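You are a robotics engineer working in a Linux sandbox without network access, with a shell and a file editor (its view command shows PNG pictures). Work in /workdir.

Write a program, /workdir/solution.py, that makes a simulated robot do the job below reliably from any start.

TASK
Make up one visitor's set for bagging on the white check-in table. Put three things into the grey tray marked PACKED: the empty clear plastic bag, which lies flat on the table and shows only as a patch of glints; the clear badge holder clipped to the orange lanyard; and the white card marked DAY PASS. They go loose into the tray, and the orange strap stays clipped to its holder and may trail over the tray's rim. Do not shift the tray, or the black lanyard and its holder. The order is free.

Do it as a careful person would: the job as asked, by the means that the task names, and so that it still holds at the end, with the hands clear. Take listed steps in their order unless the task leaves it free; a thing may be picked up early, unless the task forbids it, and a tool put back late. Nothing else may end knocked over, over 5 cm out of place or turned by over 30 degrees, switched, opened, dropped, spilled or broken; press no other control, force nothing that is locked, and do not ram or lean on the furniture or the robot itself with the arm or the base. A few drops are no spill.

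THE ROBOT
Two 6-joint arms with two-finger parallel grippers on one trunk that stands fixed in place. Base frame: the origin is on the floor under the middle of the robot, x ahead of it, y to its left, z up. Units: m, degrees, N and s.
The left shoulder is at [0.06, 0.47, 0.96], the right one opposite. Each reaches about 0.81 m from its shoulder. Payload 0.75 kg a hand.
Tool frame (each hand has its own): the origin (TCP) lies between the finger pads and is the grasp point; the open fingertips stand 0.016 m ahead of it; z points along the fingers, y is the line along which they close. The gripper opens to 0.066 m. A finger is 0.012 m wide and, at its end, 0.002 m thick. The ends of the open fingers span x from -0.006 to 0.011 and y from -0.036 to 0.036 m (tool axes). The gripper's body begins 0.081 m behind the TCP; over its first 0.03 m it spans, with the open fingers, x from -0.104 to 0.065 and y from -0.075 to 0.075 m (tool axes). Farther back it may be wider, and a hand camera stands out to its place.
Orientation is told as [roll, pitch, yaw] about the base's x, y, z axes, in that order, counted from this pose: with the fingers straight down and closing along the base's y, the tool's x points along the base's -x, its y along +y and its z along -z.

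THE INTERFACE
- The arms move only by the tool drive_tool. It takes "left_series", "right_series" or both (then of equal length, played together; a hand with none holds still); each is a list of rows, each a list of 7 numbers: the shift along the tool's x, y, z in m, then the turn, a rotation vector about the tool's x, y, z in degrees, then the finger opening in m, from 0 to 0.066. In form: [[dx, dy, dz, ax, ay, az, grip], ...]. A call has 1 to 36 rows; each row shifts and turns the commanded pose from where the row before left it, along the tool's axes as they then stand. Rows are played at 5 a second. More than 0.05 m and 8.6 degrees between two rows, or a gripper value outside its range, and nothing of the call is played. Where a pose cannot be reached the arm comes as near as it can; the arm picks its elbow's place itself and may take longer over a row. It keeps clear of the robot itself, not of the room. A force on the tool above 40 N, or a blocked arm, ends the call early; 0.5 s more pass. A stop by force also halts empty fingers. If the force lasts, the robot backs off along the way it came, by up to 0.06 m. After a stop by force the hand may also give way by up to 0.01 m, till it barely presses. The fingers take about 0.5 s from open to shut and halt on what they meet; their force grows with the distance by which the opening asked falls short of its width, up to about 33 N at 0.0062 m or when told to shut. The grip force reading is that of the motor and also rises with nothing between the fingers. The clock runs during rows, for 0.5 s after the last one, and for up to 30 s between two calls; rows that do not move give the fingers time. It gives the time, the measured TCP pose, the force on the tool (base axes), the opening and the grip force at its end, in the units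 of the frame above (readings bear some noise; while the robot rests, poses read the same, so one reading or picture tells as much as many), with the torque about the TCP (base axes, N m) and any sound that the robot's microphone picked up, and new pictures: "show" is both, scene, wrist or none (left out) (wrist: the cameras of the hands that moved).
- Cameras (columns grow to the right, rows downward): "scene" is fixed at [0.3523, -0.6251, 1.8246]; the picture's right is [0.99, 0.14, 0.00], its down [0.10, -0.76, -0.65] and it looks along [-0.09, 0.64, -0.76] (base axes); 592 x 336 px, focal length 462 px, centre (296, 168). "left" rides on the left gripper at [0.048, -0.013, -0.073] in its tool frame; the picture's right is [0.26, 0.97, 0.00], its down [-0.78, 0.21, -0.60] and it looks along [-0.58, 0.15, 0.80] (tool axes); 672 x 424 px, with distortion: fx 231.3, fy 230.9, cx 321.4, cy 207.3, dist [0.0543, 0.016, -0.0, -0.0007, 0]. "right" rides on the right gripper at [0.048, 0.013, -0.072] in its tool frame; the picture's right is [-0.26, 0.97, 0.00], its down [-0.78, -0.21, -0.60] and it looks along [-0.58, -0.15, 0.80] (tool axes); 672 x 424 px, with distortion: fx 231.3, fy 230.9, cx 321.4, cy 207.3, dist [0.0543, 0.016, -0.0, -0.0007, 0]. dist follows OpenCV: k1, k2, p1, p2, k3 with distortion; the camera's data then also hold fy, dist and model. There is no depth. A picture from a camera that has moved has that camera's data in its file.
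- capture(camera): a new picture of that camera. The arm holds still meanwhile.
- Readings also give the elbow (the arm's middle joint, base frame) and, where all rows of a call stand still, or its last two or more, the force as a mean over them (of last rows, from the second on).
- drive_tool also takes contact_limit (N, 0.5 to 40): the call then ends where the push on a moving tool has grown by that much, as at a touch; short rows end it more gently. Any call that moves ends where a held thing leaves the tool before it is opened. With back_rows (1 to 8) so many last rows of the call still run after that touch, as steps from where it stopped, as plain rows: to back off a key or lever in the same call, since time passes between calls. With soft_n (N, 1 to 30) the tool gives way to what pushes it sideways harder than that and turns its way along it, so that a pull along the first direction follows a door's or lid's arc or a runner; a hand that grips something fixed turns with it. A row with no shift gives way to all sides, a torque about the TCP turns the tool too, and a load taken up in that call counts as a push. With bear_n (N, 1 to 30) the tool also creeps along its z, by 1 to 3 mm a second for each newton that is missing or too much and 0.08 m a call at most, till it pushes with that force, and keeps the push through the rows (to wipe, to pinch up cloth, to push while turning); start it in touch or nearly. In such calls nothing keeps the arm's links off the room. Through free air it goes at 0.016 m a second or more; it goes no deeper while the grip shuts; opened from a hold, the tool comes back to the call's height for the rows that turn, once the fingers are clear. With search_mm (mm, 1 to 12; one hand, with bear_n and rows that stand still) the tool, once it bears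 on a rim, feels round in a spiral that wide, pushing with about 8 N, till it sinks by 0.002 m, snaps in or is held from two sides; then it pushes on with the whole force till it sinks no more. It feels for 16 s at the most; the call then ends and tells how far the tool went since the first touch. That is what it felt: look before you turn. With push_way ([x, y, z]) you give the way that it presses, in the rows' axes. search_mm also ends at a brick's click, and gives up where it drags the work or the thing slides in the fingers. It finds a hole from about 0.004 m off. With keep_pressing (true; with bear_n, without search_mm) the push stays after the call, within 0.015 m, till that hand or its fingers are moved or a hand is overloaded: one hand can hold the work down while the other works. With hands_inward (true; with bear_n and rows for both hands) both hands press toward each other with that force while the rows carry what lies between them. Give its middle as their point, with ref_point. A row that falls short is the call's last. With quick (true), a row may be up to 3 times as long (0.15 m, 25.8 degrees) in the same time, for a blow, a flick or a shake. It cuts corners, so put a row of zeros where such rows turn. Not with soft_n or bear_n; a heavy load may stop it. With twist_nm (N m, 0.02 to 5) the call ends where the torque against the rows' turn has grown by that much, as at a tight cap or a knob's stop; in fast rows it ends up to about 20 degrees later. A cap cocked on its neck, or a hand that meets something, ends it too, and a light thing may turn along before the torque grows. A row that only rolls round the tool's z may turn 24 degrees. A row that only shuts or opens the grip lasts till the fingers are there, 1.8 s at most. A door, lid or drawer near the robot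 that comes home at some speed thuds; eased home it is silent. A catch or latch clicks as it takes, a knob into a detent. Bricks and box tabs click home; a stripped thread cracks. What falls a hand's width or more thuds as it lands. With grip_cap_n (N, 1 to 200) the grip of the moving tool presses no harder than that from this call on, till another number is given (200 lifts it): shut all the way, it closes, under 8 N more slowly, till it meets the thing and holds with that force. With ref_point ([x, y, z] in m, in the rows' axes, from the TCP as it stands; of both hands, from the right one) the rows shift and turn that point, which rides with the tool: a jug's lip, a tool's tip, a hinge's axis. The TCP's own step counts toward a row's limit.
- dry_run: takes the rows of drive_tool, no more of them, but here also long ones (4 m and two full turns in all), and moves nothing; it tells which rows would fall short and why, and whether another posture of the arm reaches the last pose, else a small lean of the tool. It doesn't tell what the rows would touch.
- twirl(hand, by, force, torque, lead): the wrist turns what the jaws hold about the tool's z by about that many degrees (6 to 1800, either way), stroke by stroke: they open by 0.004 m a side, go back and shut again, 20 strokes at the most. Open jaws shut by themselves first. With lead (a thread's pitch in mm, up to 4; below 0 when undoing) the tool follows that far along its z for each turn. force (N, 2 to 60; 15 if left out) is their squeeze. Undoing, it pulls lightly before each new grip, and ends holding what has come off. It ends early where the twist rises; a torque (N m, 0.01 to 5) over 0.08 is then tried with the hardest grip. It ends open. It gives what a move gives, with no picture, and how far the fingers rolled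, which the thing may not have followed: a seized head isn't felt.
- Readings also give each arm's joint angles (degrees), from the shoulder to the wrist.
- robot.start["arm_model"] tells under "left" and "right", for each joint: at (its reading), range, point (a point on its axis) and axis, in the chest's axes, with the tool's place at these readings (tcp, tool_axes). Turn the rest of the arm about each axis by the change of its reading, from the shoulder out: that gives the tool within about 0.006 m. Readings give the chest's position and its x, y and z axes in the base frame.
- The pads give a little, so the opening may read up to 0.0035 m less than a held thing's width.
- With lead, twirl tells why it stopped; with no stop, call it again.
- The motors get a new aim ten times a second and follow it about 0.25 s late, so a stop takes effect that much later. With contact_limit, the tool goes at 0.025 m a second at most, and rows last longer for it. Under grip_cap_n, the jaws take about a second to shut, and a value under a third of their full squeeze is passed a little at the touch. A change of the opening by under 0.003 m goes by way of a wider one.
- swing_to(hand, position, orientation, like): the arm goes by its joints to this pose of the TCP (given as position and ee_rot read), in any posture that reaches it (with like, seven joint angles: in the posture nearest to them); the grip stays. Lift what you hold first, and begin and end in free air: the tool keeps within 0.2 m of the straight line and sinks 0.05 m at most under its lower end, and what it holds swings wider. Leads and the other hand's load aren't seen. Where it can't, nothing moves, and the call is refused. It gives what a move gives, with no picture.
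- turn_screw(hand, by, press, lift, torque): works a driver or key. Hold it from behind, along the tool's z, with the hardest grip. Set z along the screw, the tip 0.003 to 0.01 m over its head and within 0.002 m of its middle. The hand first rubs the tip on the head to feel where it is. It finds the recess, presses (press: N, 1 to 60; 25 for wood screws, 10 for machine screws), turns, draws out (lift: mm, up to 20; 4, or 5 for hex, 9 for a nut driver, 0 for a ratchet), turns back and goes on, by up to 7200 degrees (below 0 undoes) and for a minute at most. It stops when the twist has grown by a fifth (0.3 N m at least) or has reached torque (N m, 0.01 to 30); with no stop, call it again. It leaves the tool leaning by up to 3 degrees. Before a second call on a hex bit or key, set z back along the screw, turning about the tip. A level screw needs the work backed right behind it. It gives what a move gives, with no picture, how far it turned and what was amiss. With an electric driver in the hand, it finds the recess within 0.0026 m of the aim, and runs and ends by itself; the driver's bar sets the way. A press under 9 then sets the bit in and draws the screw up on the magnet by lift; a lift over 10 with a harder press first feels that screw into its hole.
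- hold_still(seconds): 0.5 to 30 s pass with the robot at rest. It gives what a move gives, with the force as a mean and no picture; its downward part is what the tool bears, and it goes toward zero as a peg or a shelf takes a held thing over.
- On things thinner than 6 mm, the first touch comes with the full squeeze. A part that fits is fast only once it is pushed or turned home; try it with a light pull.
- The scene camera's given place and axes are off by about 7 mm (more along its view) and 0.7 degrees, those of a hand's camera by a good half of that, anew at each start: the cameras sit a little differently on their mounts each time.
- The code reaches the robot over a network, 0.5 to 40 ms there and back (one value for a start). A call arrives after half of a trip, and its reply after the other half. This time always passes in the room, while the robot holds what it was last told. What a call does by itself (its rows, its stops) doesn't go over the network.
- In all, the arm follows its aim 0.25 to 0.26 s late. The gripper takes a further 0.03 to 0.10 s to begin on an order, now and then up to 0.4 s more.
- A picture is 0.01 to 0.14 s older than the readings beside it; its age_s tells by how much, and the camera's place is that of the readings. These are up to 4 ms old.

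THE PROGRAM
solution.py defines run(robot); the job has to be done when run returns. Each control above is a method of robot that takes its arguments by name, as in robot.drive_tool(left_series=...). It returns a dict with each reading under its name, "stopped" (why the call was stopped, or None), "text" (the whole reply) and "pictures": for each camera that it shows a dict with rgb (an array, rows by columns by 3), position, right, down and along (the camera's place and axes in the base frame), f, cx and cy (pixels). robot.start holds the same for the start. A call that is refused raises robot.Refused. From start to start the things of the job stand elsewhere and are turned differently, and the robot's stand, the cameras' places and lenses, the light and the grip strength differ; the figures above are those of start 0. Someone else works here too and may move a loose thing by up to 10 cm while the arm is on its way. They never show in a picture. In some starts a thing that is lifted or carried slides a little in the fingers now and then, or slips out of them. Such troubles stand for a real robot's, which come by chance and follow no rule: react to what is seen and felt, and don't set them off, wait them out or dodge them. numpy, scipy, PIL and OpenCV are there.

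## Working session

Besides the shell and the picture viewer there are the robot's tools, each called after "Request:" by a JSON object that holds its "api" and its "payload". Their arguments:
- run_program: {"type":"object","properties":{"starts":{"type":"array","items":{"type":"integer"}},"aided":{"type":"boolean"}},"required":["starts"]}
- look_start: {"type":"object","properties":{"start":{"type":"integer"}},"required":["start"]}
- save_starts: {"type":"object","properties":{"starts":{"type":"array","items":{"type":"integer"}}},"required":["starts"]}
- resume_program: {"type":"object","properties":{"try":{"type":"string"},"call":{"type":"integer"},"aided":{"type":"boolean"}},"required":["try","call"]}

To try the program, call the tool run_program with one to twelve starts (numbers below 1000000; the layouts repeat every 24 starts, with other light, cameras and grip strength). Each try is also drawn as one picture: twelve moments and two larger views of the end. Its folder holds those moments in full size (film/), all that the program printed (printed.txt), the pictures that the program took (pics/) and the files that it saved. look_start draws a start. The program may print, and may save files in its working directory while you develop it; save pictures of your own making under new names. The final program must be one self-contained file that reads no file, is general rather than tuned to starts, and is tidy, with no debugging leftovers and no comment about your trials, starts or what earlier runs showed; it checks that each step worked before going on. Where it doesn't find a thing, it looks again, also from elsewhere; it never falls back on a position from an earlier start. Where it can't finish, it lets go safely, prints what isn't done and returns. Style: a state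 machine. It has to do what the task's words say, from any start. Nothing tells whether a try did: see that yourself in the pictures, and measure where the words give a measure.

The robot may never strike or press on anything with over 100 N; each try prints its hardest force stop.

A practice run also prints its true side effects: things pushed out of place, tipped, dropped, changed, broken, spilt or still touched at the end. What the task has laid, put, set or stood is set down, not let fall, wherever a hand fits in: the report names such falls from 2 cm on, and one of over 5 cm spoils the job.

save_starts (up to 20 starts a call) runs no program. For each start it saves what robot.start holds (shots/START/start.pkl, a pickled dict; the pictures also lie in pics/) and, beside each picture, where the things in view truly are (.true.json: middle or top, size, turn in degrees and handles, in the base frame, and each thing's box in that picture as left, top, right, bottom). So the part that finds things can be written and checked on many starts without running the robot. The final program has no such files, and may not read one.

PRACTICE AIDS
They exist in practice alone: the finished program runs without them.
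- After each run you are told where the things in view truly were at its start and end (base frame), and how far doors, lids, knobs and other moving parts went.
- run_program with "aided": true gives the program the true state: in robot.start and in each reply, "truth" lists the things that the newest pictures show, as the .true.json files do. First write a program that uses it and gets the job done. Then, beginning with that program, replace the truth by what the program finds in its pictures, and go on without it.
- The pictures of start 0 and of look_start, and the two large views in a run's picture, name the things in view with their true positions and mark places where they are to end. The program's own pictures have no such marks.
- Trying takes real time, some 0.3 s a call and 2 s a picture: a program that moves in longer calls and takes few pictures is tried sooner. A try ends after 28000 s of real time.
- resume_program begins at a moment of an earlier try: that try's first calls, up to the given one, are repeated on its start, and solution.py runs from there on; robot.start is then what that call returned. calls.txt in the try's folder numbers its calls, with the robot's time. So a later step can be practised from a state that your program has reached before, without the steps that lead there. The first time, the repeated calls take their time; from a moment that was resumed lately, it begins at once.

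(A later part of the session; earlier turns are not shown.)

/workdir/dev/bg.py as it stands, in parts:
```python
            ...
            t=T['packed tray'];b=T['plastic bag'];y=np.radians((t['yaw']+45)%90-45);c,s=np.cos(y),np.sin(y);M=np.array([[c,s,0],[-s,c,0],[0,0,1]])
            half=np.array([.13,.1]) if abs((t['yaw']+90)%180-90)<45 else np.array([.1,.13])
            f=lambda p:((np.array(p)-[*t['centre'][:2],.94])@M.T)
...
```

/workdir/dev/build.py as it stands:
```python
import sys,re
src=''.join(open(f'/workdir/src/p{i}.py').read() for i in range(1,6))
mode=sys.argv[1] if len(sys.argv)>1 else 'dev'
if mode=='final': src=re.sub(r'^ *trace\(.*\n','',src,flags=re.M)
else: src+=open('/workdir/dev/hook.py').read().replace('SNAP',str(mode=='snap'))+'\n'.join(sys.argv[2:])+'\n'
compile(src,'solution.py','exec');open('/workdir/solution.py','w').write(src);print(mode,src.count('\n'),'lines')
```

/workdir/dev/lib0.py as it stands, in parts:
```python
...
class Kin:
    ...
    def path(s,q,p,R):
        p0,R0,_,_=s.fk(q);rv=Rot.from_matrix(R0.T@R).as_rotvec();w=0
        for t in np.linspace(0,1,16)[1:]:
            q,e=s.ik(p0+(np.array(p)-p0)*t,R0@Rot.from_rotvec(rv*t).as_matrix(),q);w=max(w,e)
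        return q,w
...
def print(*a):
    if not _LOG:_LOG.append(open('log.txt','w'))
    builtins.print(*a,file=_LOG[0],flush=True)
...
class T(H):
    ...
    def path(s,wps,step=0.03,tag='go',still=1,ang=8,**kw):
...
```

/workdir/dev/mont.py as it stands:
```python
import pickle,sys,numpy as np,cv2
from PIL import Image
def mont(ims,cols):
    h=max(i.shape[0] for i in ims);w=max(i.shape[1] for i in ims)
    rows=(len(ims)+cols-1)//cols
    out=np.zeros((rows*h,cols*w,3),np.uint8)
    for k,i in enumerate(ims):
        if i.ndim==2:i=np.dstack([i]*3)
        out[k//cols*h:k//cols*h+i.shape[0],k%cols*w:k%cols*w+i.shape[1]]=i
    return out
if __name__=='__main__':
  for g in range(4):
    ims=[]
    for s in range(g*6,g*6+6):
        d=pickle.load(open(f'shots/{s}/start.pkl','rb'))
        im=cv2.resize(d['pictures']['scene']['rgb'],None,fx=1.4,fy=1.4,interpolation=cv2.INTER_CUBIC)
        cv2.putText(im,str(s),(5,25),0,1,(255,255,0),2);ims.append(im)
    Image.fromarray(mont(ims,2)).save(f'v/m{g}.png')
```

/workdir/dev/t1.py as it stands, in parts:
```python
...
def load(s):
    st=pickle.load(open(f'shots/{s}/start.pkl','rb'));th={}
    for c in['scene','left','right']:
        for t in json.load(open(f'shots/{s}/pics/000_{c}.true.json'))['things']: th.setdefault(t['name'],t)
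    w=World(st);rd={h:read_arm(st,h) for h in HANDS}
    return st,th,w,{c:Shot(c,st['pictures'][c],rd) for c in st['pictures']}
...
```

```bash
cd /workdir && cat src/p1.py src/p4.py
```

```text
"""Pack a visitor's set: day pass, plastic bag and badge holder go into the grey tray.

The card and the holder are pinched where they overhang the table's edge, and are slid there
first if need be. The bag is pinched up from above. Every picture refines one joint estimate
of the things' places and of the errors of the arms and the cameras.
"""
import enum
import itertools
from collections import namedtuple

import cv2
import numpy as np

HANDS = ("left", "right")
UP = np.array([0.0, 0.0, 1.0])
DEG = np.pi / 180

# The things, in metres.
SIZES = {"card": (0.127, 0.076), "holder": (0.104, 0.072), "bag": (0.147, 0.100),
         "tray": (0.260, 0.200)}
THICKNESS = {"card": 0.0004, "holder": 0.003}
HANG = {"card": 0.0, "holder": 0.065}
TABLE_HEIGHT = 0.94
TRAY_HEIGHT = 0.05
TRAY_WALL = 0.003

# The gripper, in its tool frame. Finger points count y outward from the finger's inner face.
FULLY_OPEN = 0.066
TIP = 0.016
LOW_VIEW, CLOSE_VIEW, WIDE_VIEW = (-0.01, 0, 0.11), (-0.015, 0, 0.16), (-0.06, 0, 0.21)
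BODY_BOXES = [((-0.04, 0.04), (-0.078, 0.078), (-0.13, -0.081)),
              ((-0.14, 0.0), (-0.03, 0.03), (-0.14, -0.081)),
              ((0.03, 0.068), (-0.03, 0.03), (-0.11, -0.068))]
FINGER_EDGES = np.array([[[0.0115, 0.0165, -0.0095], [0.006, 0.003, 0.016]],
                         [[0.006, 0.001, 0.016], [-0.006, 0.001, 0.016]],
                         [[-0.006, 0.001, 0.016], [-0.009, 0.001, -0.0095]]])
FINGER_HULL = np.array([[0.006, 0.0, 0.016], [-0.006, 0.0, 0.016], [0.006, 0.003, 0.016],
                        [-0.006, 0.003, 0.016], [0.017, 0.03, -0.035], [-0.014, 0.03, -0.035],
                        [0.031, 0.004, -0.06], [0.031, 0.02, -0.06], [-0.018, 0.0, -0.06],
                        [-0.022, 0.0, -0.081], [-0.022, 0.04, -0.081]])


# ---------------------------------------------------------------- geometry

def rotation(vector):
    return cv2.Rodrigues(np.asarray(vector, float))[0]


def rotation_vector(matrix):
    return cv2.Rodrigues(np.ascontiguousarray(matrix))[0].ravel()


def pose(position, axes):
    """The 4 x 4 matrix of a frame."""
    frame = np.eye(4)
    frame[:3, :3], frame[:3, 3] = axes, position
    return frame


def inverse(frame):
    return pose(-frame[:3, :3].T @ frame[:3, 3], frame[:3, :3].T)


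def apply(frame, points):
    return np.asarray(points, float) @ frame[:3, :3].T + frame[:3, 3]


def shifted(frame, shift):
    return pose(frame[:3, 3] + shift, frame[:3, :3])


def blend(start, end, part):
    turn = rotation_vector(start[:3, :3].T @ end[:3, :3])
    return pose(start[:3, 3] + part * (end[:3, 3] - start[:3, 3]),
                start[:3, :3] @ rotation(part * turn))


def lattice(box, count):
    """Points spread through a box, so many along each of its ranges."""
    return np.array(list(itertools.product(*(np.linspace(*span, count) for span in box))))


def unit(vectors):
    return vectors / (np.linalg.norm(vectors, axis=-1, keepdims=True) + 1e-12)


def heading(angle):
    return np.array([np.cos(angle), np.sin(angle), 0.0])


def bearing(vector):
    return np.arctan2(vector[1], vector[0])


def wrapped(angle, period=2 * np.pi):
    return (angle + period / 2) % period - period / 2


def downward(yaw, lean=0.0, toward=0.0):
    """Tool axes with the fingers down, turned by yaw, then leaning in the direction toward."""
    return rotation(lean * heading(toward - np.pi / 2)) @ rotation(yaw * UP) @ np.diag([-1.0, 1, -1])


def edgewise(direction, dip, side):
    """Tool axes with one finger above the other, pointing in a direction and down by dip; the
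    camera is to the left for side 1, to the right for -1."""
    z = np.cos(dip) * heading(direction) - np.sin(dip) * UP
    x = side * heading(direction + np.pi / 2)
    return np.column_stack([x, np.cross(z, x), z])


def sighting(point, axes, view):
    """The pose with these axes that has a point at the place view in its tool frame."""
    return pose(point - axes @ view, axes)


class Rectangle(namedtuple("Rectangle", "centre yaw size")):
    """A level rectangle; size is along and across yaw."""

    @property
    def frame(self):
        return pose(self.centre, rotation(self.yaw * UP))

    def corners(self):
        signs = np.array([[1, -1, 0], [1, 1, 0], [-1, 1, 0], [-1, -1, 0]])
        return apply(self.frame, signs * [self.size[0] / 2, self.size[1] / 2, 0])

    def surface(self, count=15):
        return apply(self.frame, lattice([(-0.5, 0.5)] * 2, count) * self.size @ np.eye(2, 3))

    def middle_points(self, count, share):
        """Points spread over that share of length and width, the most central first."""
        return self.centre + share * np.array(sorted(self.surface(count) - self.centre, key=np.linalg.norm))

    def moved(self, shift):
        return self._replace(centre=self.centre + shift)

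    def distance(self, points):
        """How far points lie outside, seen from above; negative inside."""
        over = np.abs(apply(inverse(self.frame), points)[..., :2]) - np.array(self.size) / 2
        return np.linalg.norm(np.maximum(over, 0), axis=-1) + np.minimum(over.max(axis=-1), 0)


class Kinematics:
    """The six moving joints of one arm."""

    JOINTS = [0, 1, 3, 4, 5, 6]

    def __init__(self, start, hand):
        model = start["arm_model"][hand]
        chest = np.array(start["chest position"])
        self.at = np.array(model["at"])[self.JOINTS] * DEG
        self.points = np.array(model["point"])[self.JOINTS] + chest
        self.axes = np.array(model["axis"])[self.JOINTS]
        self.home = pose(model["tcp"] + chest, rotation(rotation_vector(
            np.array(model["tool_axes"]).T @ downward(0))) @ downward(0))
        self.shoulder = self.points[1]
        self.wrist = apply(inverse(self.home), self.points[4])

    def chain(self, joints):
        """The tool's pose, and a point and the axis of every joint."""
        turn, shift, points, axes = np.eye(3), np.zeros(3), [], []
        for point, axis, angle in zip(self.points, self.axes, joints - self.at):
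            points.append(turn @ point + shift)
            axes.append(turn @ axis)
            turn = turn @ rotation(axis * angle)
            shift = points[-1] - turn @ point
        return pose(shift, turn) @ self.home, np.array(points), np.array(axes)

    def steepness(self, tool):
        """How steeply the upper arm rises when the tool has this pose."""
        upper, fore = np.linalg.norm(np.diff(self.points[[1, 2, 4]], axis=0), axis=1)
        span = apply(tool, self.wrist) - self.shoulder
        length = np.linalg.norm(span)
        cosine = (upper ** 2 + length ** 2 - fore ** 2) / (2 * upper * length)
        return np.arcsin(span[2] / length) + np.arccos(min(cosine, 1))

    def raised(self, tool, rate):
        """The tool's pose with the shoulder raised by rate for each metre of reach."""
        outward = heading(bearing(apply(tool, self.wrist) - self.shoulder))
        turn = rotation(rate * (outward @ (tool[:3, 3] - self.shoulder)) * np.cross(outward, UP))
        return pose(self.shoulder - turn @ self.shoulder, turn) @ tool

    def solve(self, target, joints):
        """The joint angles near the given ones that reach target, or None."""
        for _ in range(40):
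            tool, points, axes = self.chain(joints)
            error = np.r_[apply(target, self.wrist) - points[4],
                          0.2 * rotation_vector(target[:3, :3] @ tool[:3, :3].T)]
            if np.linalg.norm(error) < 2e-4:
                return joints
            slope = np.vstack([np.cross(axes, points[4] - points).T, 0.2 * axes.T])
            step = np.linalg.solve(slope.T @ slope + 2e-5 * np.eye(6), slope.T @ error)
            joints = joints + step * min(1.0, 0.3 / np.abs(step).max())
        return None


Reading = namedtuple("Reading", "tool joints width squeeze")


def read_arm(reply, hand):
    roll, pitch, yaw = np.array(reply[hand + "_ee_rot"]) * DEG
    axes = rotation(yaw * UP) @ rotation([0, pitch, 0]) @ rotation([roll, 0, 0]) @ downward(0)
    return Reading(pose(reply[hand + "_position"], axes),
                   np.array(reply[hand + "_joint angles"])[Kinematics.JOINTS] * DEG,
                   reply[hand + "_width"], reply[hand + "_grasp_force"])


def on_finger(points, side, width):
    """Finger points in the tool frame, for the finger on that side (1 or -1) of the opening."""
    return (points + [0, width / 2, 0]) * [1, side, 1]


def tip_height(tool, side, width):
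    return apply(tool, on_finger(FINGER_HULL[:2], side, width))[:, 2].min()


BODY_POINTS = np.vstack([lattice(box, 11) for box in BODY_BOXES])
FINGER_POINTS = np.vstack([np.linspace(a, b, 8) for a, b in itertools.combinations(FINGER_HULL, 2)])


def hand_points(width):
    """Points all over the gripper, in the tool frame."""
    return np.vstack([BODY_POINTS, on_finger(FINGER_POINTS, 1, width), on_finger(FINGER_POINTS, -1, width)])


# ---------------------------------------------------------------- the robot

class Trouble(Exception):
    """A step could not be planned, ended early or did not have its effect."""


class Rig:
    """The robot's controls, its newest readings and the estimate that its pictures feed."""

    def __init__(self, robot):
        self.robot, self.world = robot, World(robot.start)
        self.readings = {}
        self.note(robot.start)

    def note(self, reply):
        self.readings.update({hand: read_arm(reply, hand) for hand in HANDS if hand + "_position" in reply})
        return reply

    def call(self, control, **arguments):
        try:
            return self.note(getattr(self.robot, control)(**arguments))
        except self.robot.Refused as refusal:
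            raise Trouble(f"{control} was refused: {refusal}") from refusal

    def look(self, camera):
        shot = Shot(camera, self.call("capture", camera=camera)["pictures"][camera], self.readings)
        self.world.mask_robot(shot)
        if camera in HANDS:
            self.world.loosen(camera)
        return shot


class Arm:
    """One arm. Poses given to it and by it are true ones, as far as the estimate knows."""

    # Joint ranges that keep clear of the stops, a stretched elbow and a straight wrist.
    EASY = np.array([[-170, -99, 35, -115, 18, -170], [170, 65, 166, 115, 121, 170]]) * DEG
    # How far friction holds a rising shoulder back for each metre of reach, and the lag besides.
    SHOULDER_PLAY = 3.5 * DEG
    LAG = np.array([0.008, 0.008, 0.014])

    def __init__(self, rig, hand):
        self.rig, self.world, self.hand = rig, rig.world, hand
        self.side = 1 if hand == "left" else -1
        self.kinematics = rig.world.kinematics[hand]
        self.aim, self.rising = self.reading.tool, False
        self.opening = FULLY_OPEN
        self.empty_squeeze = self.least_squeeze = None
        self.load = np.zeros((0, 3))
        self.caution = 0

    @property
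    def reading(self):
        return self.rig.readings[self.hand]

    @property
    def tool(self):
        return self.world.tool(self.hand, self.reading)

    @property
    def goal(self):
        """The commanded pose, which the soft joints follow only roughly."""
        return self.world.correction(self.hand, self.reading.joints) @ self.aim

    def toward(self, point):
        return bearing(point - self.kinematics.shoulder)

    def lifted(self, frame, height):
        """A pose that much higher; far out it is also drawn in, so that it stays within reach."""
        span = (frame[:3, 3] - self.kinematics.shoulder) * [1, 1, 0]
        return shifted(frame, max(height, 0) * (UP - 4 * max(np.linalg.norm(span) - 0.5, 0) * span))

    def posture(self, target):
        """The joint readings that put the tool at target, or None."""
        waist = self.toward(apply(target, self.kinematics.wrist)) * self.kinematics.axes[0, 2]
        joints = self.kinematics.solve(target, np.array([waist, 0.2, 1.9, 0, 1.2, 0]))
        if joints is None:
            return None
        if joints[4] < 0:
            joints = joints * [1, 1, 1, 1, -1, 1] + [0, 0, 0, np.pi, 0, np.pi]
        return wrapped(joints) - self.world.part(self.hand + " joints")

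    def is_easy(self, joints):
        return joints is not None and np.all((self.EASY[0] < joints) & (joints < self.EASY[1]))

    def reaches(self, *targets):
        """Whether all targets are easy on the joints and keep the hand off the arm's own foot."""
        for target in targets:
            room = np.linalg.norm(apply(target, BODY_POINTS) - self.kinematics.shoulder, axis=1).min()
            joints = self.posture(target) if room > 0.08 + 0.01 * self.caution else None
            if not self.is_easy(joints) or joints[2] < (40 + 6 * self.caution) * DEG:
                return False
        return True

    def clears_tray(self, frame, opening):
        return self.world.tray_clearance(apply(frame, hand_points(opening))) > 0.014

    def first_reachable(self, choices):
        """The first of several lists of poses that the arm reaches throughout."""
        for poses in choices:
            if self.reaches(*poses):
                return poses
        raise Trouble(f"out of the {self.hand} arm's reach")

    def play(self, rows):
        for first in range(0, len(rows), 36):
            reply = self.rig.call("drive_tool", **{self.hand + "_series": rows[first:first + 36]})
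            if reply["stopped"] or "out of reach" in reply["text"]:
                self.aim, self.rising = self.reading.tool, False
                self.caution = (self.caution + 1) % 3
                raise Trouble(reply["stopped"] or "the arm fell short")

    def move(self, *targets, stride=0.04, openings=None, pressing=False):
        """Go through the targets in straight lines, by stride a row at most."""
        rows = []
        for target, opening in zip(targets, openings or itertools.repeat(self.opening)):
            joints = self.posture(target)
            correction = self.world.correction(self.hand, self.reading.joints if joints is None else joints)
            rows += self.rows(inverse(correction) @ target, stride, opening, pressing)
        self.play(rows + [self.row(self.aim, self.rising, self.opening)])

    def rows(self, aim, stride, opening, pressing):
        """The rows of a straight line. Unless the tool is to press, a rising shoulder is sent
        ahead by its play."""
        start, way, rows = self.aim, inverse(self.aim) @ aim, []
        turn = np.linalg.norm(rotation_vector(way[:3, :3])) / DEG
        count = int(max(np.linalg.norm(way[:3, 3]) / stride, turn / min(7.5, 600 * stride))) + 1
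        for part in np.arange(1, count + 1) / count:
            frame = blend(start, aim, part)
            rise = self.kinematics.steepness(frame) - self.kinematics.steepness(self.aim)
            if abs(rise) > 0.02 * DEG and self.rising != (rise > 0 and not pressing):
                rows.append(self.row(self.aim, not self.rising, opening))
            rows.append(self.row(frame, self.rising, opening))
        return rows

    def row(self, aim, rising, opening):
        before = self.kinematics.raised(self.aim, self.rising * self.SHOULDER_PLAY)
        step = inverse(before) @ self.kinematics.raised(aim, rising * self.SHOULDER_PLAY)
        self.aim, self.rising, self.opening = aim, rising, opening
        return np.r_[step[:3, 3], rotation_vector(step[:3, :3]) / DEG, opening].tolist()

    def nudge(self, shift, stride=0.006, **options):
        """Move on by a shift, so that the joints' present lag or push is kept."""
        self.move(shifted(self.goal, shift), stride=stride, **options)

    def close_in(self, target, **options):
        """Make good what still lies between the tool and a target close by."""
        self.nudge(target[:3, 3] - self.tool[:3, 3], **options)

    def ways(self, start, end):
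        """Ways between two poses: straight if that is easy on the joints, and by the joints."""
        straight = [blend(start, end, part) for part in np.linspace(0, 1, 7)]
        postures = [self.posture(frame) for frame in straight]
        first, last = postures[0], postures[-1]
        if first is None or last is None:
            return
        if all(map(self.is_easy, postures[1:-1])) and np.abs(np.diff(postures, axis=0)).max() < 60 * DEG:
            yield [start, end]
        swing = np.linspace(first, last, int(np.abs(last - first).max() / (15 * DEG)) + 2)
        yield [self.kinematics.chain(joints)[0] for joints in swing + self.world.part(self.hand + " joints")]

    def travel(self, target, opening=None, hang=0.0, stride=0.04):
        """Go to target through free air, rising first as far as the hand, its load and what
        hangs that far below the load need."""
        opening = self.opening if opening is None else opening
        hand = hand_points(max(opening, self.opening))

        def is_free(frame):
            return self.world.clearance(np.vstack([apply(frame, hand), apply(frame, self.load) - hang * UP])) > 0.022

        for level in self.world.height + np.arange(0.02, 0.31, 0.02):
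            for way in self.ways(*(self.lifted(end, level - end[2, 3]) for end in (self.goal, target))):
                parts = np.linspace(0, 1, 4 + 32 // len(way))[1:]
                if all(is_free(blend(a, b, part)) for a, b in zip(way, way[1:]) for part in parts):
                    self.move(*way, target, stride=stride, openings=[opening] * (len(way) + 1))
                    return self.trim_aim()
        raise Trouble(f"no free way for the {self.hand} arm")

    def trim_aim(self):
        """In free air the command lies no farther from the tool than the joints can lag."""
        tool = self.reading.tool
        turn = np.clip(rotation_vector(tool[:3, :3].T @ self.aim[:3, :3]), -2.5 * DEG, 2.5 * DEG)
        trace("lag", (self.aim[:3, 3] - tool[:3, 3]) * 1000, turn / DEG)
        self.aim = pose(tool[:3, 3] + np.clip(self.aim[:3, 3] - tool[:3, 3], -self.LAG, self.LAG), tool[:3, :3] @ rotation(turn))

    def touch_down(self, target):
        """Lower the fingertips at target until the table holds them up."""
        self.move(shifted(target, 0.03 * UP), stride=0.02)
        self.move(shifted(target, 0.012 * UP), stride=0.006)
        self.close_in(target, stride=0.004)
        for _ in range(6):
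            before = self.tool[2, 3]
            self.nudge(-0.004 * UP)
            if before - self.tool[2, 3] < 0.0015 and self.tool[2, 3] < target[2, 3] + 0.012:
                return
        raise Trouble("the table was not felt where it should be")

    def roll(self, angle):
        """Turn about the fingertips so that the finger on side 1 goes down."""
        pivot = pose([0, 0, TIP], np.eye(3))
        turn = pose(np.zeros(3), rotation([angle, 0, 0]))
        self.move(self.goal @ pivot @ turn @ inverse(pivot), stride=0.003, pressing=True)

    def level_fingers(self):
        """Rock the open fingers on the table from tip to tip, and so feel how both can rest on it."""
        felt = {}
        for side, angle in ((1, 4 * DEG), (-1, -8 * DEG)):
            self.roll(angle)
            felt[side] = tip_height(self.tool, side, self.reading.width)
        for _ in range(4):
            slant = self.tool[2, 1] - (felt[1] - felt[-1]) / self.reading.width
            trace("slant", slant / DEG, (felt[1] - felt[-1]) / self.reading.width / DEG)
            if abs(slant) < 0.3 * DEG:
                break
            self.roll(np.clip(slant, -5 * DEG, 5 * DEG))

    def grip(self, *openings):
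        self.play([self.row(self.aim, self.rising, opening) for opening in openings])

    def gauge_grip(self):
        """Learn how hard the empty fingers squeeze."""
        self.grip(0.0, 0.0)
        self.empty_squeeze = self.reading.squeeze

    def pinch(self, *openings):
        """Shut the fingers by way of these openings on something, however thin."""
        self.grip(*openings, 0.0)
        self.least_squeeze = max(1.09 * self.empty_squeeze, 0.86 * self.reading.squeeze)
        if not self.holds():
            raise Trouble("the fingers shut on nothing")

    def check_hold(self):
        if not self.holds():
            raise Trouble("it has slipped out of the fingers")

    def holds(self):
        """Whether opening or squeeze shows a thing between the shut fingers in one of three readings."""
        for _ in range(3):
            if self.reading.width > 0.0007 or self.reading.squeeze > self.least_squeeze:
                return True
            self.rig.call("hold_still", seconds=0.5)
        return False

    def view(self, point, view, turn=0.0):
        """Look at a point from above with the hand's camera, past the fingertips."""
        toward = self.toward(point)
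        frames = (sighting(point, downward(toward + turn, lean, toward), view) for lean in np.arange(0, 66, 5) * DEG)
        free = ([frame] for frame in frames if self.world.clearance(apply(frame, hand_points(FULLY_OPEN))) > 0.035)
        self.travel(*self.first_reachable(free), FULLY_OPEN)
        return self.rig.look(self.hand)

    def park(self):
        """Get out of the other arm's way, clear of the table."""
        place = self.kinematics.shoulder + [0.22, 0, 0.18]
        if np.linalg.norm(self.tool[:3, 3] - place) > 0.08:
            self.travel(pose(place, downward(0)), FULLY_OPEN)
```

```bash
cd /workdir && python - <<'E'
import pickle,glob
import numpy as np
for d in sorted(glob.glob('runs/023_*')):
    R=pickle.load(open(d+'/rec.pkl','rb'))
    T={}
    for name,kw,o in R:
        tr=o.get('truth') or [];tr=tr.get('things',[]) if isinstance(tr,dict) else tr
        for t in tr:T[t['name']]=t
    t=T['packed tray']
    print(d,{k:t[k] for k in t if k in('centre','size','yaw')}, T['plastic bag']['centre'])
print(t)
print(T['plastic bag'])
E
ls runs/023_start121 runs/023_start121/film; cat dev/ends.py
```

```text
runs/023_start120 {'centre': [0.36, 0.007, 0.965], 'size': [0.2, 0.26, 0.05], 'yaw': 87.0} [0.337, 0.012, 0.958]
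runs/023_start121 {'centre': [0.424, 0.135, 0.965], 'size': [0.2, 0.26, 0.05], 'yaw': 177.0} [0.436, 0.157, 0.976]
runs/023_start122 {'centre': [0.41, 0.04, 0.965], 'size': [0.2, 0.26, 0.05], 'yaw': -90.0} [0.386, 0.038, 0.959]
runs/023_start123 {'centre': [0.467, 0.07, 0.965], 'size': [0.2, 0.26, 0.05], 'yaw': 84.0} [0.43, 0.069, 0.96]
runs/023_start124 {'centre': [0.344, 0.075, 0.965], 'size': [0.2, 0.26, 0.05], 'yaw': -91.0} [0.319, 0.069, 0.957]
runs/023_start125 {'centre': [0.424, 0.041, 0.965], 'size': [0.2, 0.26, 0.05], 'yaw': -176.0} [0.419, 0.064, 0.959]
runs/023_start126 {'centre': [0.45, 0.082, 0.965], 'size': [0.2, 0.26, 0.05], 'yaw': -6.0} [0.456, 0.102, 0.969]
runs/023_start127 {'centre': [0.41, 0.09, 0.965], 'size': [0.2, 0.26, 0.05], 'yaw': -90.0} [0.366, 0.11, 0.956]
runs/023_start128 {'centre': [0.391, 0.012, 0.965], 'size': [0.2, 0.26, 0.05], 'yaw': -173.0} [0.388, 0.036, 0.96]
runs/023_start129 {'centre': [0.51, 0.09, 0.965], 'size': [0.2, 0.26, 0.05], 'yaw': -90.0} [0.485, 0.088, 0.959]
runs/023_start130 {'centre': [0.35, -0.001, 0.965], 'size': [0.2, 0.26, 0.05], 'yaw': -170.0} [0.35, 0.025, 0.956]
runs/023_start131 {'centre': [0.41, 0.09, 0.965], 'size': [0.2, 0.26, 0.05], 'yaw': -90.0} [0.384, 0.09, 0.958]
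{'name': 'packed tray', 'centre': [0.41, 0.09, 0.965], 'size': [0.2, 0.26, 0.05], 'yaw': -90.0, 'tilt': 0, 'foot_top_z': [0.94, 0.99]}
{'name': 'plastic bag', 'centre': [0.384, 0.09, 0.958], 'corners': [[0.45, 0.127, 0.959], [0.323, 0.138, 0.948], [0.33, 0.048, 0.965], [0.422, 0.039, 0.981]], 'top_z': 0.984, 'own_corners': [[0.422, 0.039, 0.981], [0.45, 0.127, 0.959], [0.323, 0.138, 0.948], [0.33, 0.048, 0.965]], 'lies_open': 0.65}
runs/023_start121:
calls.txt
film
film.png
log.txt
pics
printed.txt
rec.pkl
solution.py

runs/023_start121/film:
00_0s.png
01_9s.png
02_23s.png
03_43s.png
04_55s.png
05_68s.png
06_81s.png
07_102s.png
08_118s.png
09_133s.png
10_148s.png
11_168s.png
"""last hand picture of each start of a run"""
import sys,glob;sys.path.insert(0,'/workdir/dev')
from mont import mont
from PIL import Image
import numpy as np,cv2
ims=[]
for d in sorted(glob.glob(f'/workdir/runs/{sys.argv[1]}_*')):
    f=sorted(glob.glob(d+'/film/*.png' if sys.argv[3:] else d+'/pics/*.png'))[-1]
    im=np.array(Image.open(f).convert('RGB'));im=(255*(im/255)**.8).astype(np.uint8);im=cv2.resize(im,None,fx=float(sys.argv[2]),fy=float(sys.argv[2]),interpolation=cv2.INTER_AREA);cv2.putText(im,d.split('/')[-1],(4,14),0,.5,(255,255,0),1);ims.append(im)
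Image.fromarray(mont(ims,2 if len(ims)<5 else 3)).save('/workdir/v/a.png')
```

```bash
cd /workdir && sed -i "s/half=np.array(\[.13,.1\]) if abs((t\['yaw'\]+90)%180-90)<45 else np.array(\[.1,.13\])/half=np.array([.1,.13]) if abs((t['yaw']+90)%180-90)<45 else np.array([.13,.1])/" dev/bg.py && python dev/bg.py 023 && ls runs/023_start121/pics && python dev/tr.py 023_start121 holder | tail -8; cat dev/tr.py
```

```text
023_start120 mid [-23.   4.  18.] gap 39 zc [26.  9. 39.  9.] ft None | mid [-23.   4.  18.] gap 39 zc [26.  9. 39.  9.] ft None
023_start121 mid [11. 23. 36.] gap 46 zc [77. 67. 27. 21.] ft None | mid [11. 23. 36.] gap 46 zc [77. 67. 27. 21.] ft None
023_start122 mid [-24.  -2.  19.] gap 39 zc [18. 28. 26. 24.] ft None | mid [-24.  -2.  19.] gap 39 zc [18. 28. 26. 24.] ft None
023_start123 mid [-37.  -5.  20.] gap 27 zc [38. 28. 26. 33.] ft None | mid [-37.  -5.  20.] gap 27 zc [38. 28. 26. 33.] ft None
023_start124 mid [-25.  -6.  17.] gap 34 zc [24. 12. 12. 15.] ft None | mid [-25.  -6.  17.] gap 34 zc [24. 12. 12. 15.] ft None
023_start125 mid [-3. 23. 19.] gap 38 zc [14. 39. 24. 17.] ft None | mid [-3. 23. 19.] gap 38 zc [14. 39. 24. 17.] ft None
023_start126 mid [ 4. 21. 29.] gap 31 zc [44. 30.  5. 43.] ft None | mid [ 4. 21. 29.] gap 31 zc [44. 30.  5. 43.] ft None
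023_start127 mid [-44.  20.  16.] gap 19 zc [38.  6. 12. 10.] ft None | mid [-44.  20.  16.] gap 19 zc [38.  6. 12. 10.] ft None
023_start128 mid [-0. 24. 20.] gap 37 zc [24. 14. 20. 34.] ft None | mid [-0. 24. 20.] gap 37 zc [24. 14. 20. 34.] ft None
023_start129 mid [-25.  -2.  19.] gap 41 zc [15. 21. 23. 30.] ft None | mid [-25.  -2.  19.] gap 41 zc [15. 21. 23. 30.] ft None
023_start130 mid [ 5. 26. 16.] gap 30 zc [15. 32. 12. 10.] ft None | mid [ 5. 26. 16.] gap 30 zc [15. 32. 12. 10.] ft None
023_start131 mid [-26.   0.  18.] gap 43 zc [19.  8. 25. 41.] ft None | mid [-26.   0.  18.] gap 43 zc [19.  8. 25. 41.] ft None
{'name': 'plastic bag', 'centre': [0.384, 0.09, 0.958], 'corners': [[0.45, 0.127, 0.959], [0.323, 0.138, 0.948], [0.33, 0.048, 0.965], [0.422, 0.039, 0.981]], 'top_z': 0.984, 'own_corners': [[0.422, 0.039, 0.981], [0.45, 0.127, 0.959], [0.323, 0.138, 0.948], [0.33, 0.048, 0.965]], 'lies_open': 0.65}
000_left.json
000_left.png
000_right.json
000_right.png
000_scene.json
000_scene.png
001_scene.json
001_scene.png
002_left.json
002_left.png
003_right.json
003_right.png
004_scene.json
004_scene.png
006_left.json
006_left.png
009_left.json
009_left.png
012_left.json
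012_left.png
015_left.json
015_left.png
022_left.json
022_left.png
029_left.json
029_left.png
031_left.json
031_left.png
049_left.json
049_left.png
050_scene.json
050_scene.png
054_right.json
054_right.png
056_right.json
056_right.png
060_right.json
060_right.png
063_right.json
063_right.png
080_right.json
080_right.png
081_scene.json
081_scene.png
085_left.json
085_left.png
109_left.json
109_left.png
56 drive_tool None orange lanyard's badge [0.412, 0.109, 1.112] -119.0 40 [1.077, 1.147]
57 drive_tool None orange lanyard's badge [0.43, 0.132, 1.001] -119.0 38 [0.967, 1.035]
58 drive_tool None orange lanyard's badge [0.433, 0.129, 0.98] -120.0 39 [0.945, 1.014]
59 drive_tool None orange lanyard's badge [0.434, 0.127, 0.979] -115.0 38 [0.941, 1.017]
60 drive_tool None orange lanyard's badge [0.468, 0.104, 0.96] -78.0 26 [0.943, 0.977]
81 drive_tool None orange lanyard's badge [0.468, 0.1, 0.96] -77.0 23 [0.943, 0.977]
82 drive_tool None orange lanyard's badge [0.463, 0.095, 0.96] -83.0 25 [0.943, 0.977]
83 drive_tool None orange lanyard's badge [0.471, 0.093, 0.96] -85.0 25 [0.943, 0.977]
"""truth over time: python dev/tr.py RUN name..."""
import sys,glob,pickle
d=sorted(glob.glob(f'/workdir/runs/{sys.argv[1]}'))[-1]
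R=pickle.load(open(d+'/rec.pkl','rb'))
last={}
for i,(n,kw,o) in enumerate(R):
    tr=o.get('truth') or []
    tr=tr.get('things',[]) if isinstance(tr,dict) else tr
    for t in tr:
        if any(k in t['name'] for k in sys.argv[2:]):
            v=(t.get('centre'),t.get('yaw'),t.get('tilt'),t.get('foot_top_z'))
            if last.get(t['name'])!=v: print(i,n,kw.get('camera'),t['name'][:22],*v)
            last[t['name']]=v
```

View /workdir/runs/023_start121/film.png

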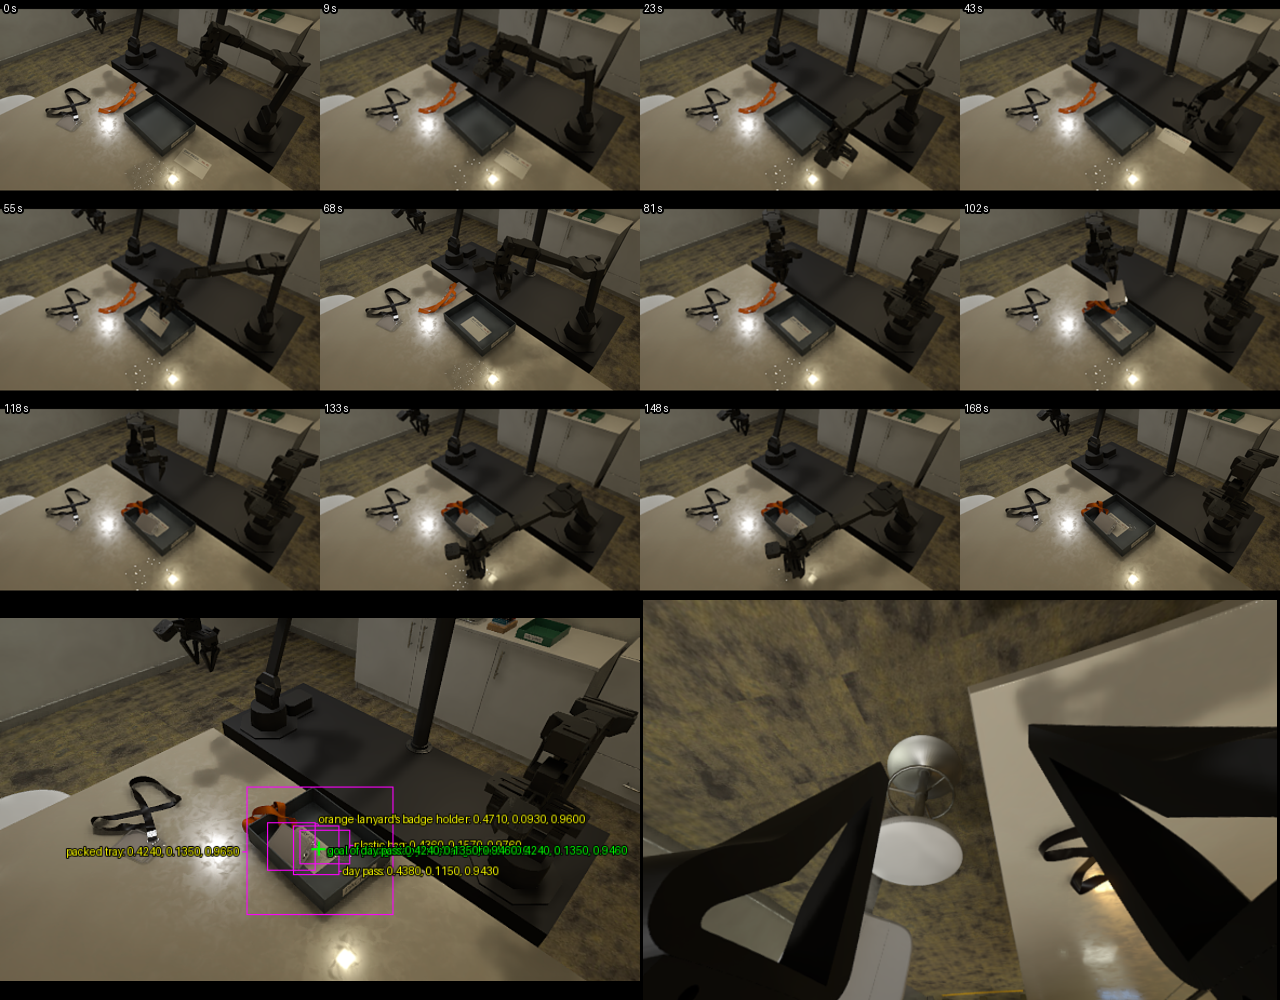

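```bash
cd /workdir && python - <<'E'
import sys;sys.path.insert(0,'dev')
from mont import mont
from PIL import Image
import numpy as np
ims=[(255*(np.array(Image.open(f'runs/023_start121/pics/{n}.png').convert('RGB'))/255)**.7).astype(np.uint8) for n in ('063_right','080_right','109_left','060_right')]
Image.fromarray(mont(ims,2)).save('v/a.png')
E
python dev/tr.py 023_start121 holder; cat runs/023_start121/printed.txt
```

```text
0 start None orange lanyard's badge [0.332, -0.13, 0.942] 180.0 0 [0.94, 0.943]
32 drive_tool None short black lanyard's  [0.702, -0.167, 0.942] -72.0 0 [0.94, 0.943]
54 drive_tool None orange lanyard's badge [0.333, -0.129, 0.944] 180.0 4 [0.939, 0.949]
55 drive_tool None orange lanyard's badge [0.332, -0.13, 0.971] 180.0 11 [0.959, 0.984]
56 drive_tool None orange lanyard's badge [0.412, 0.109, 1.112] -119.0 40 [1.077, 1.147]
57 drive_tool None orange lanyard's badge [0.43, 0.132, 1.001] -119.0 38 [0.967, 1.035]
58 drive_tool None orange lanyard's badge [0.433, 0.129, 0.98] -120.0 39 [0.945, 1.014]
59 drive_tool None orange lanyard's badge [0.434, 0.127, 0.979] -115.0 38 [0.941, 1.017]
60 drive_tool None orange lanyard's badge [0.468, 0.104, 0.96] -78.0 26 [0.943, 0.977]
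81 drive_tool None orange lanyard's badge [0.468, 0.1, 0.96] -77.0 23 [0.943, 0.977]
82 drive_tool None orange lanyard's badge [0.463, 0.095, 0.96] -83.0 25 [0.943, 0.977]
83 drive_tool None orange lanyard's badge [0.471, 0.093, 0.96] -85.0 25 [0.943, 0.977]
The day pass is in the tray.
The orange lanyard's badge holder is in the tray.
The plastic bag is in the tray.
```

View /workdir/v/a.png

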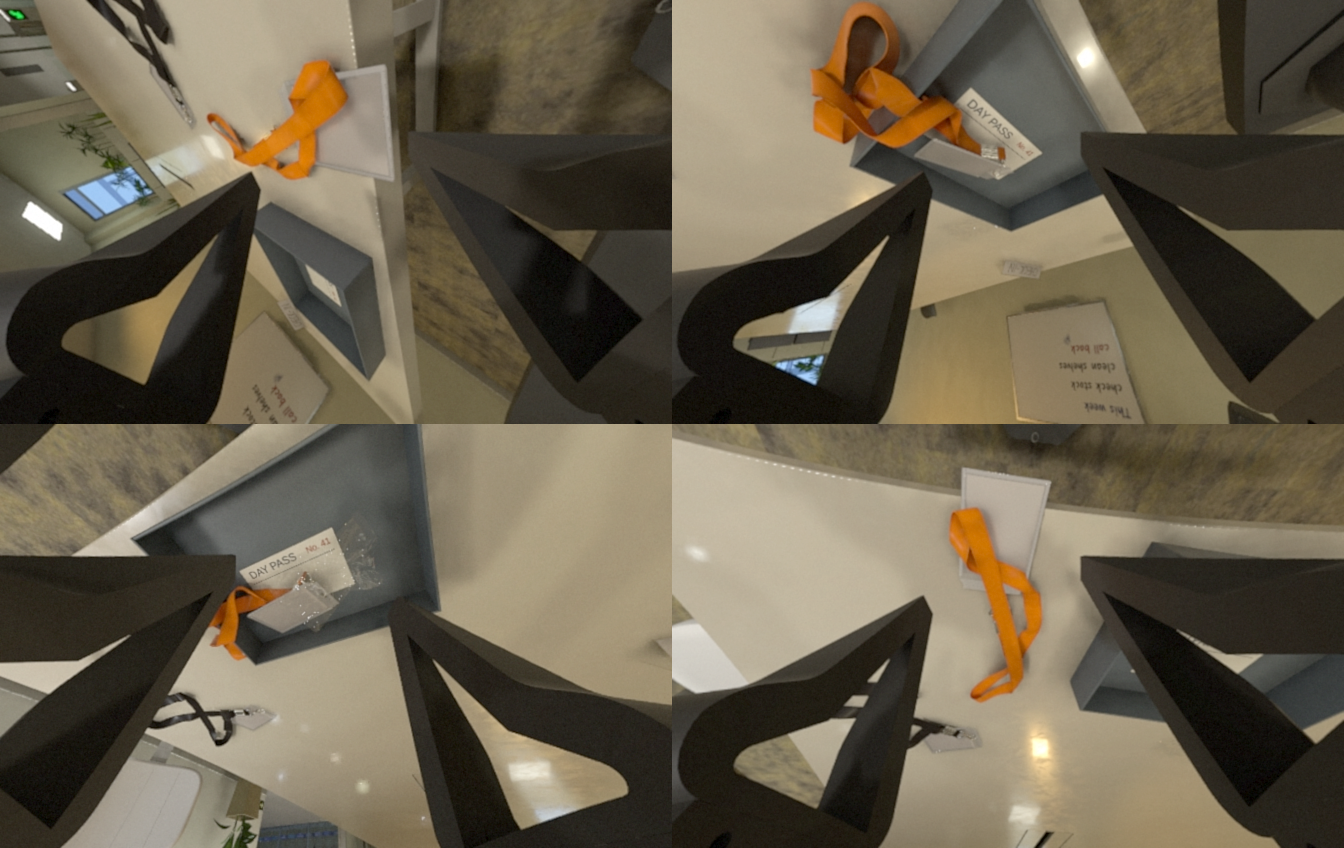

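```bash
cd /workdir && python dev/build.py dev
```

```text
dev 1524 lines
```

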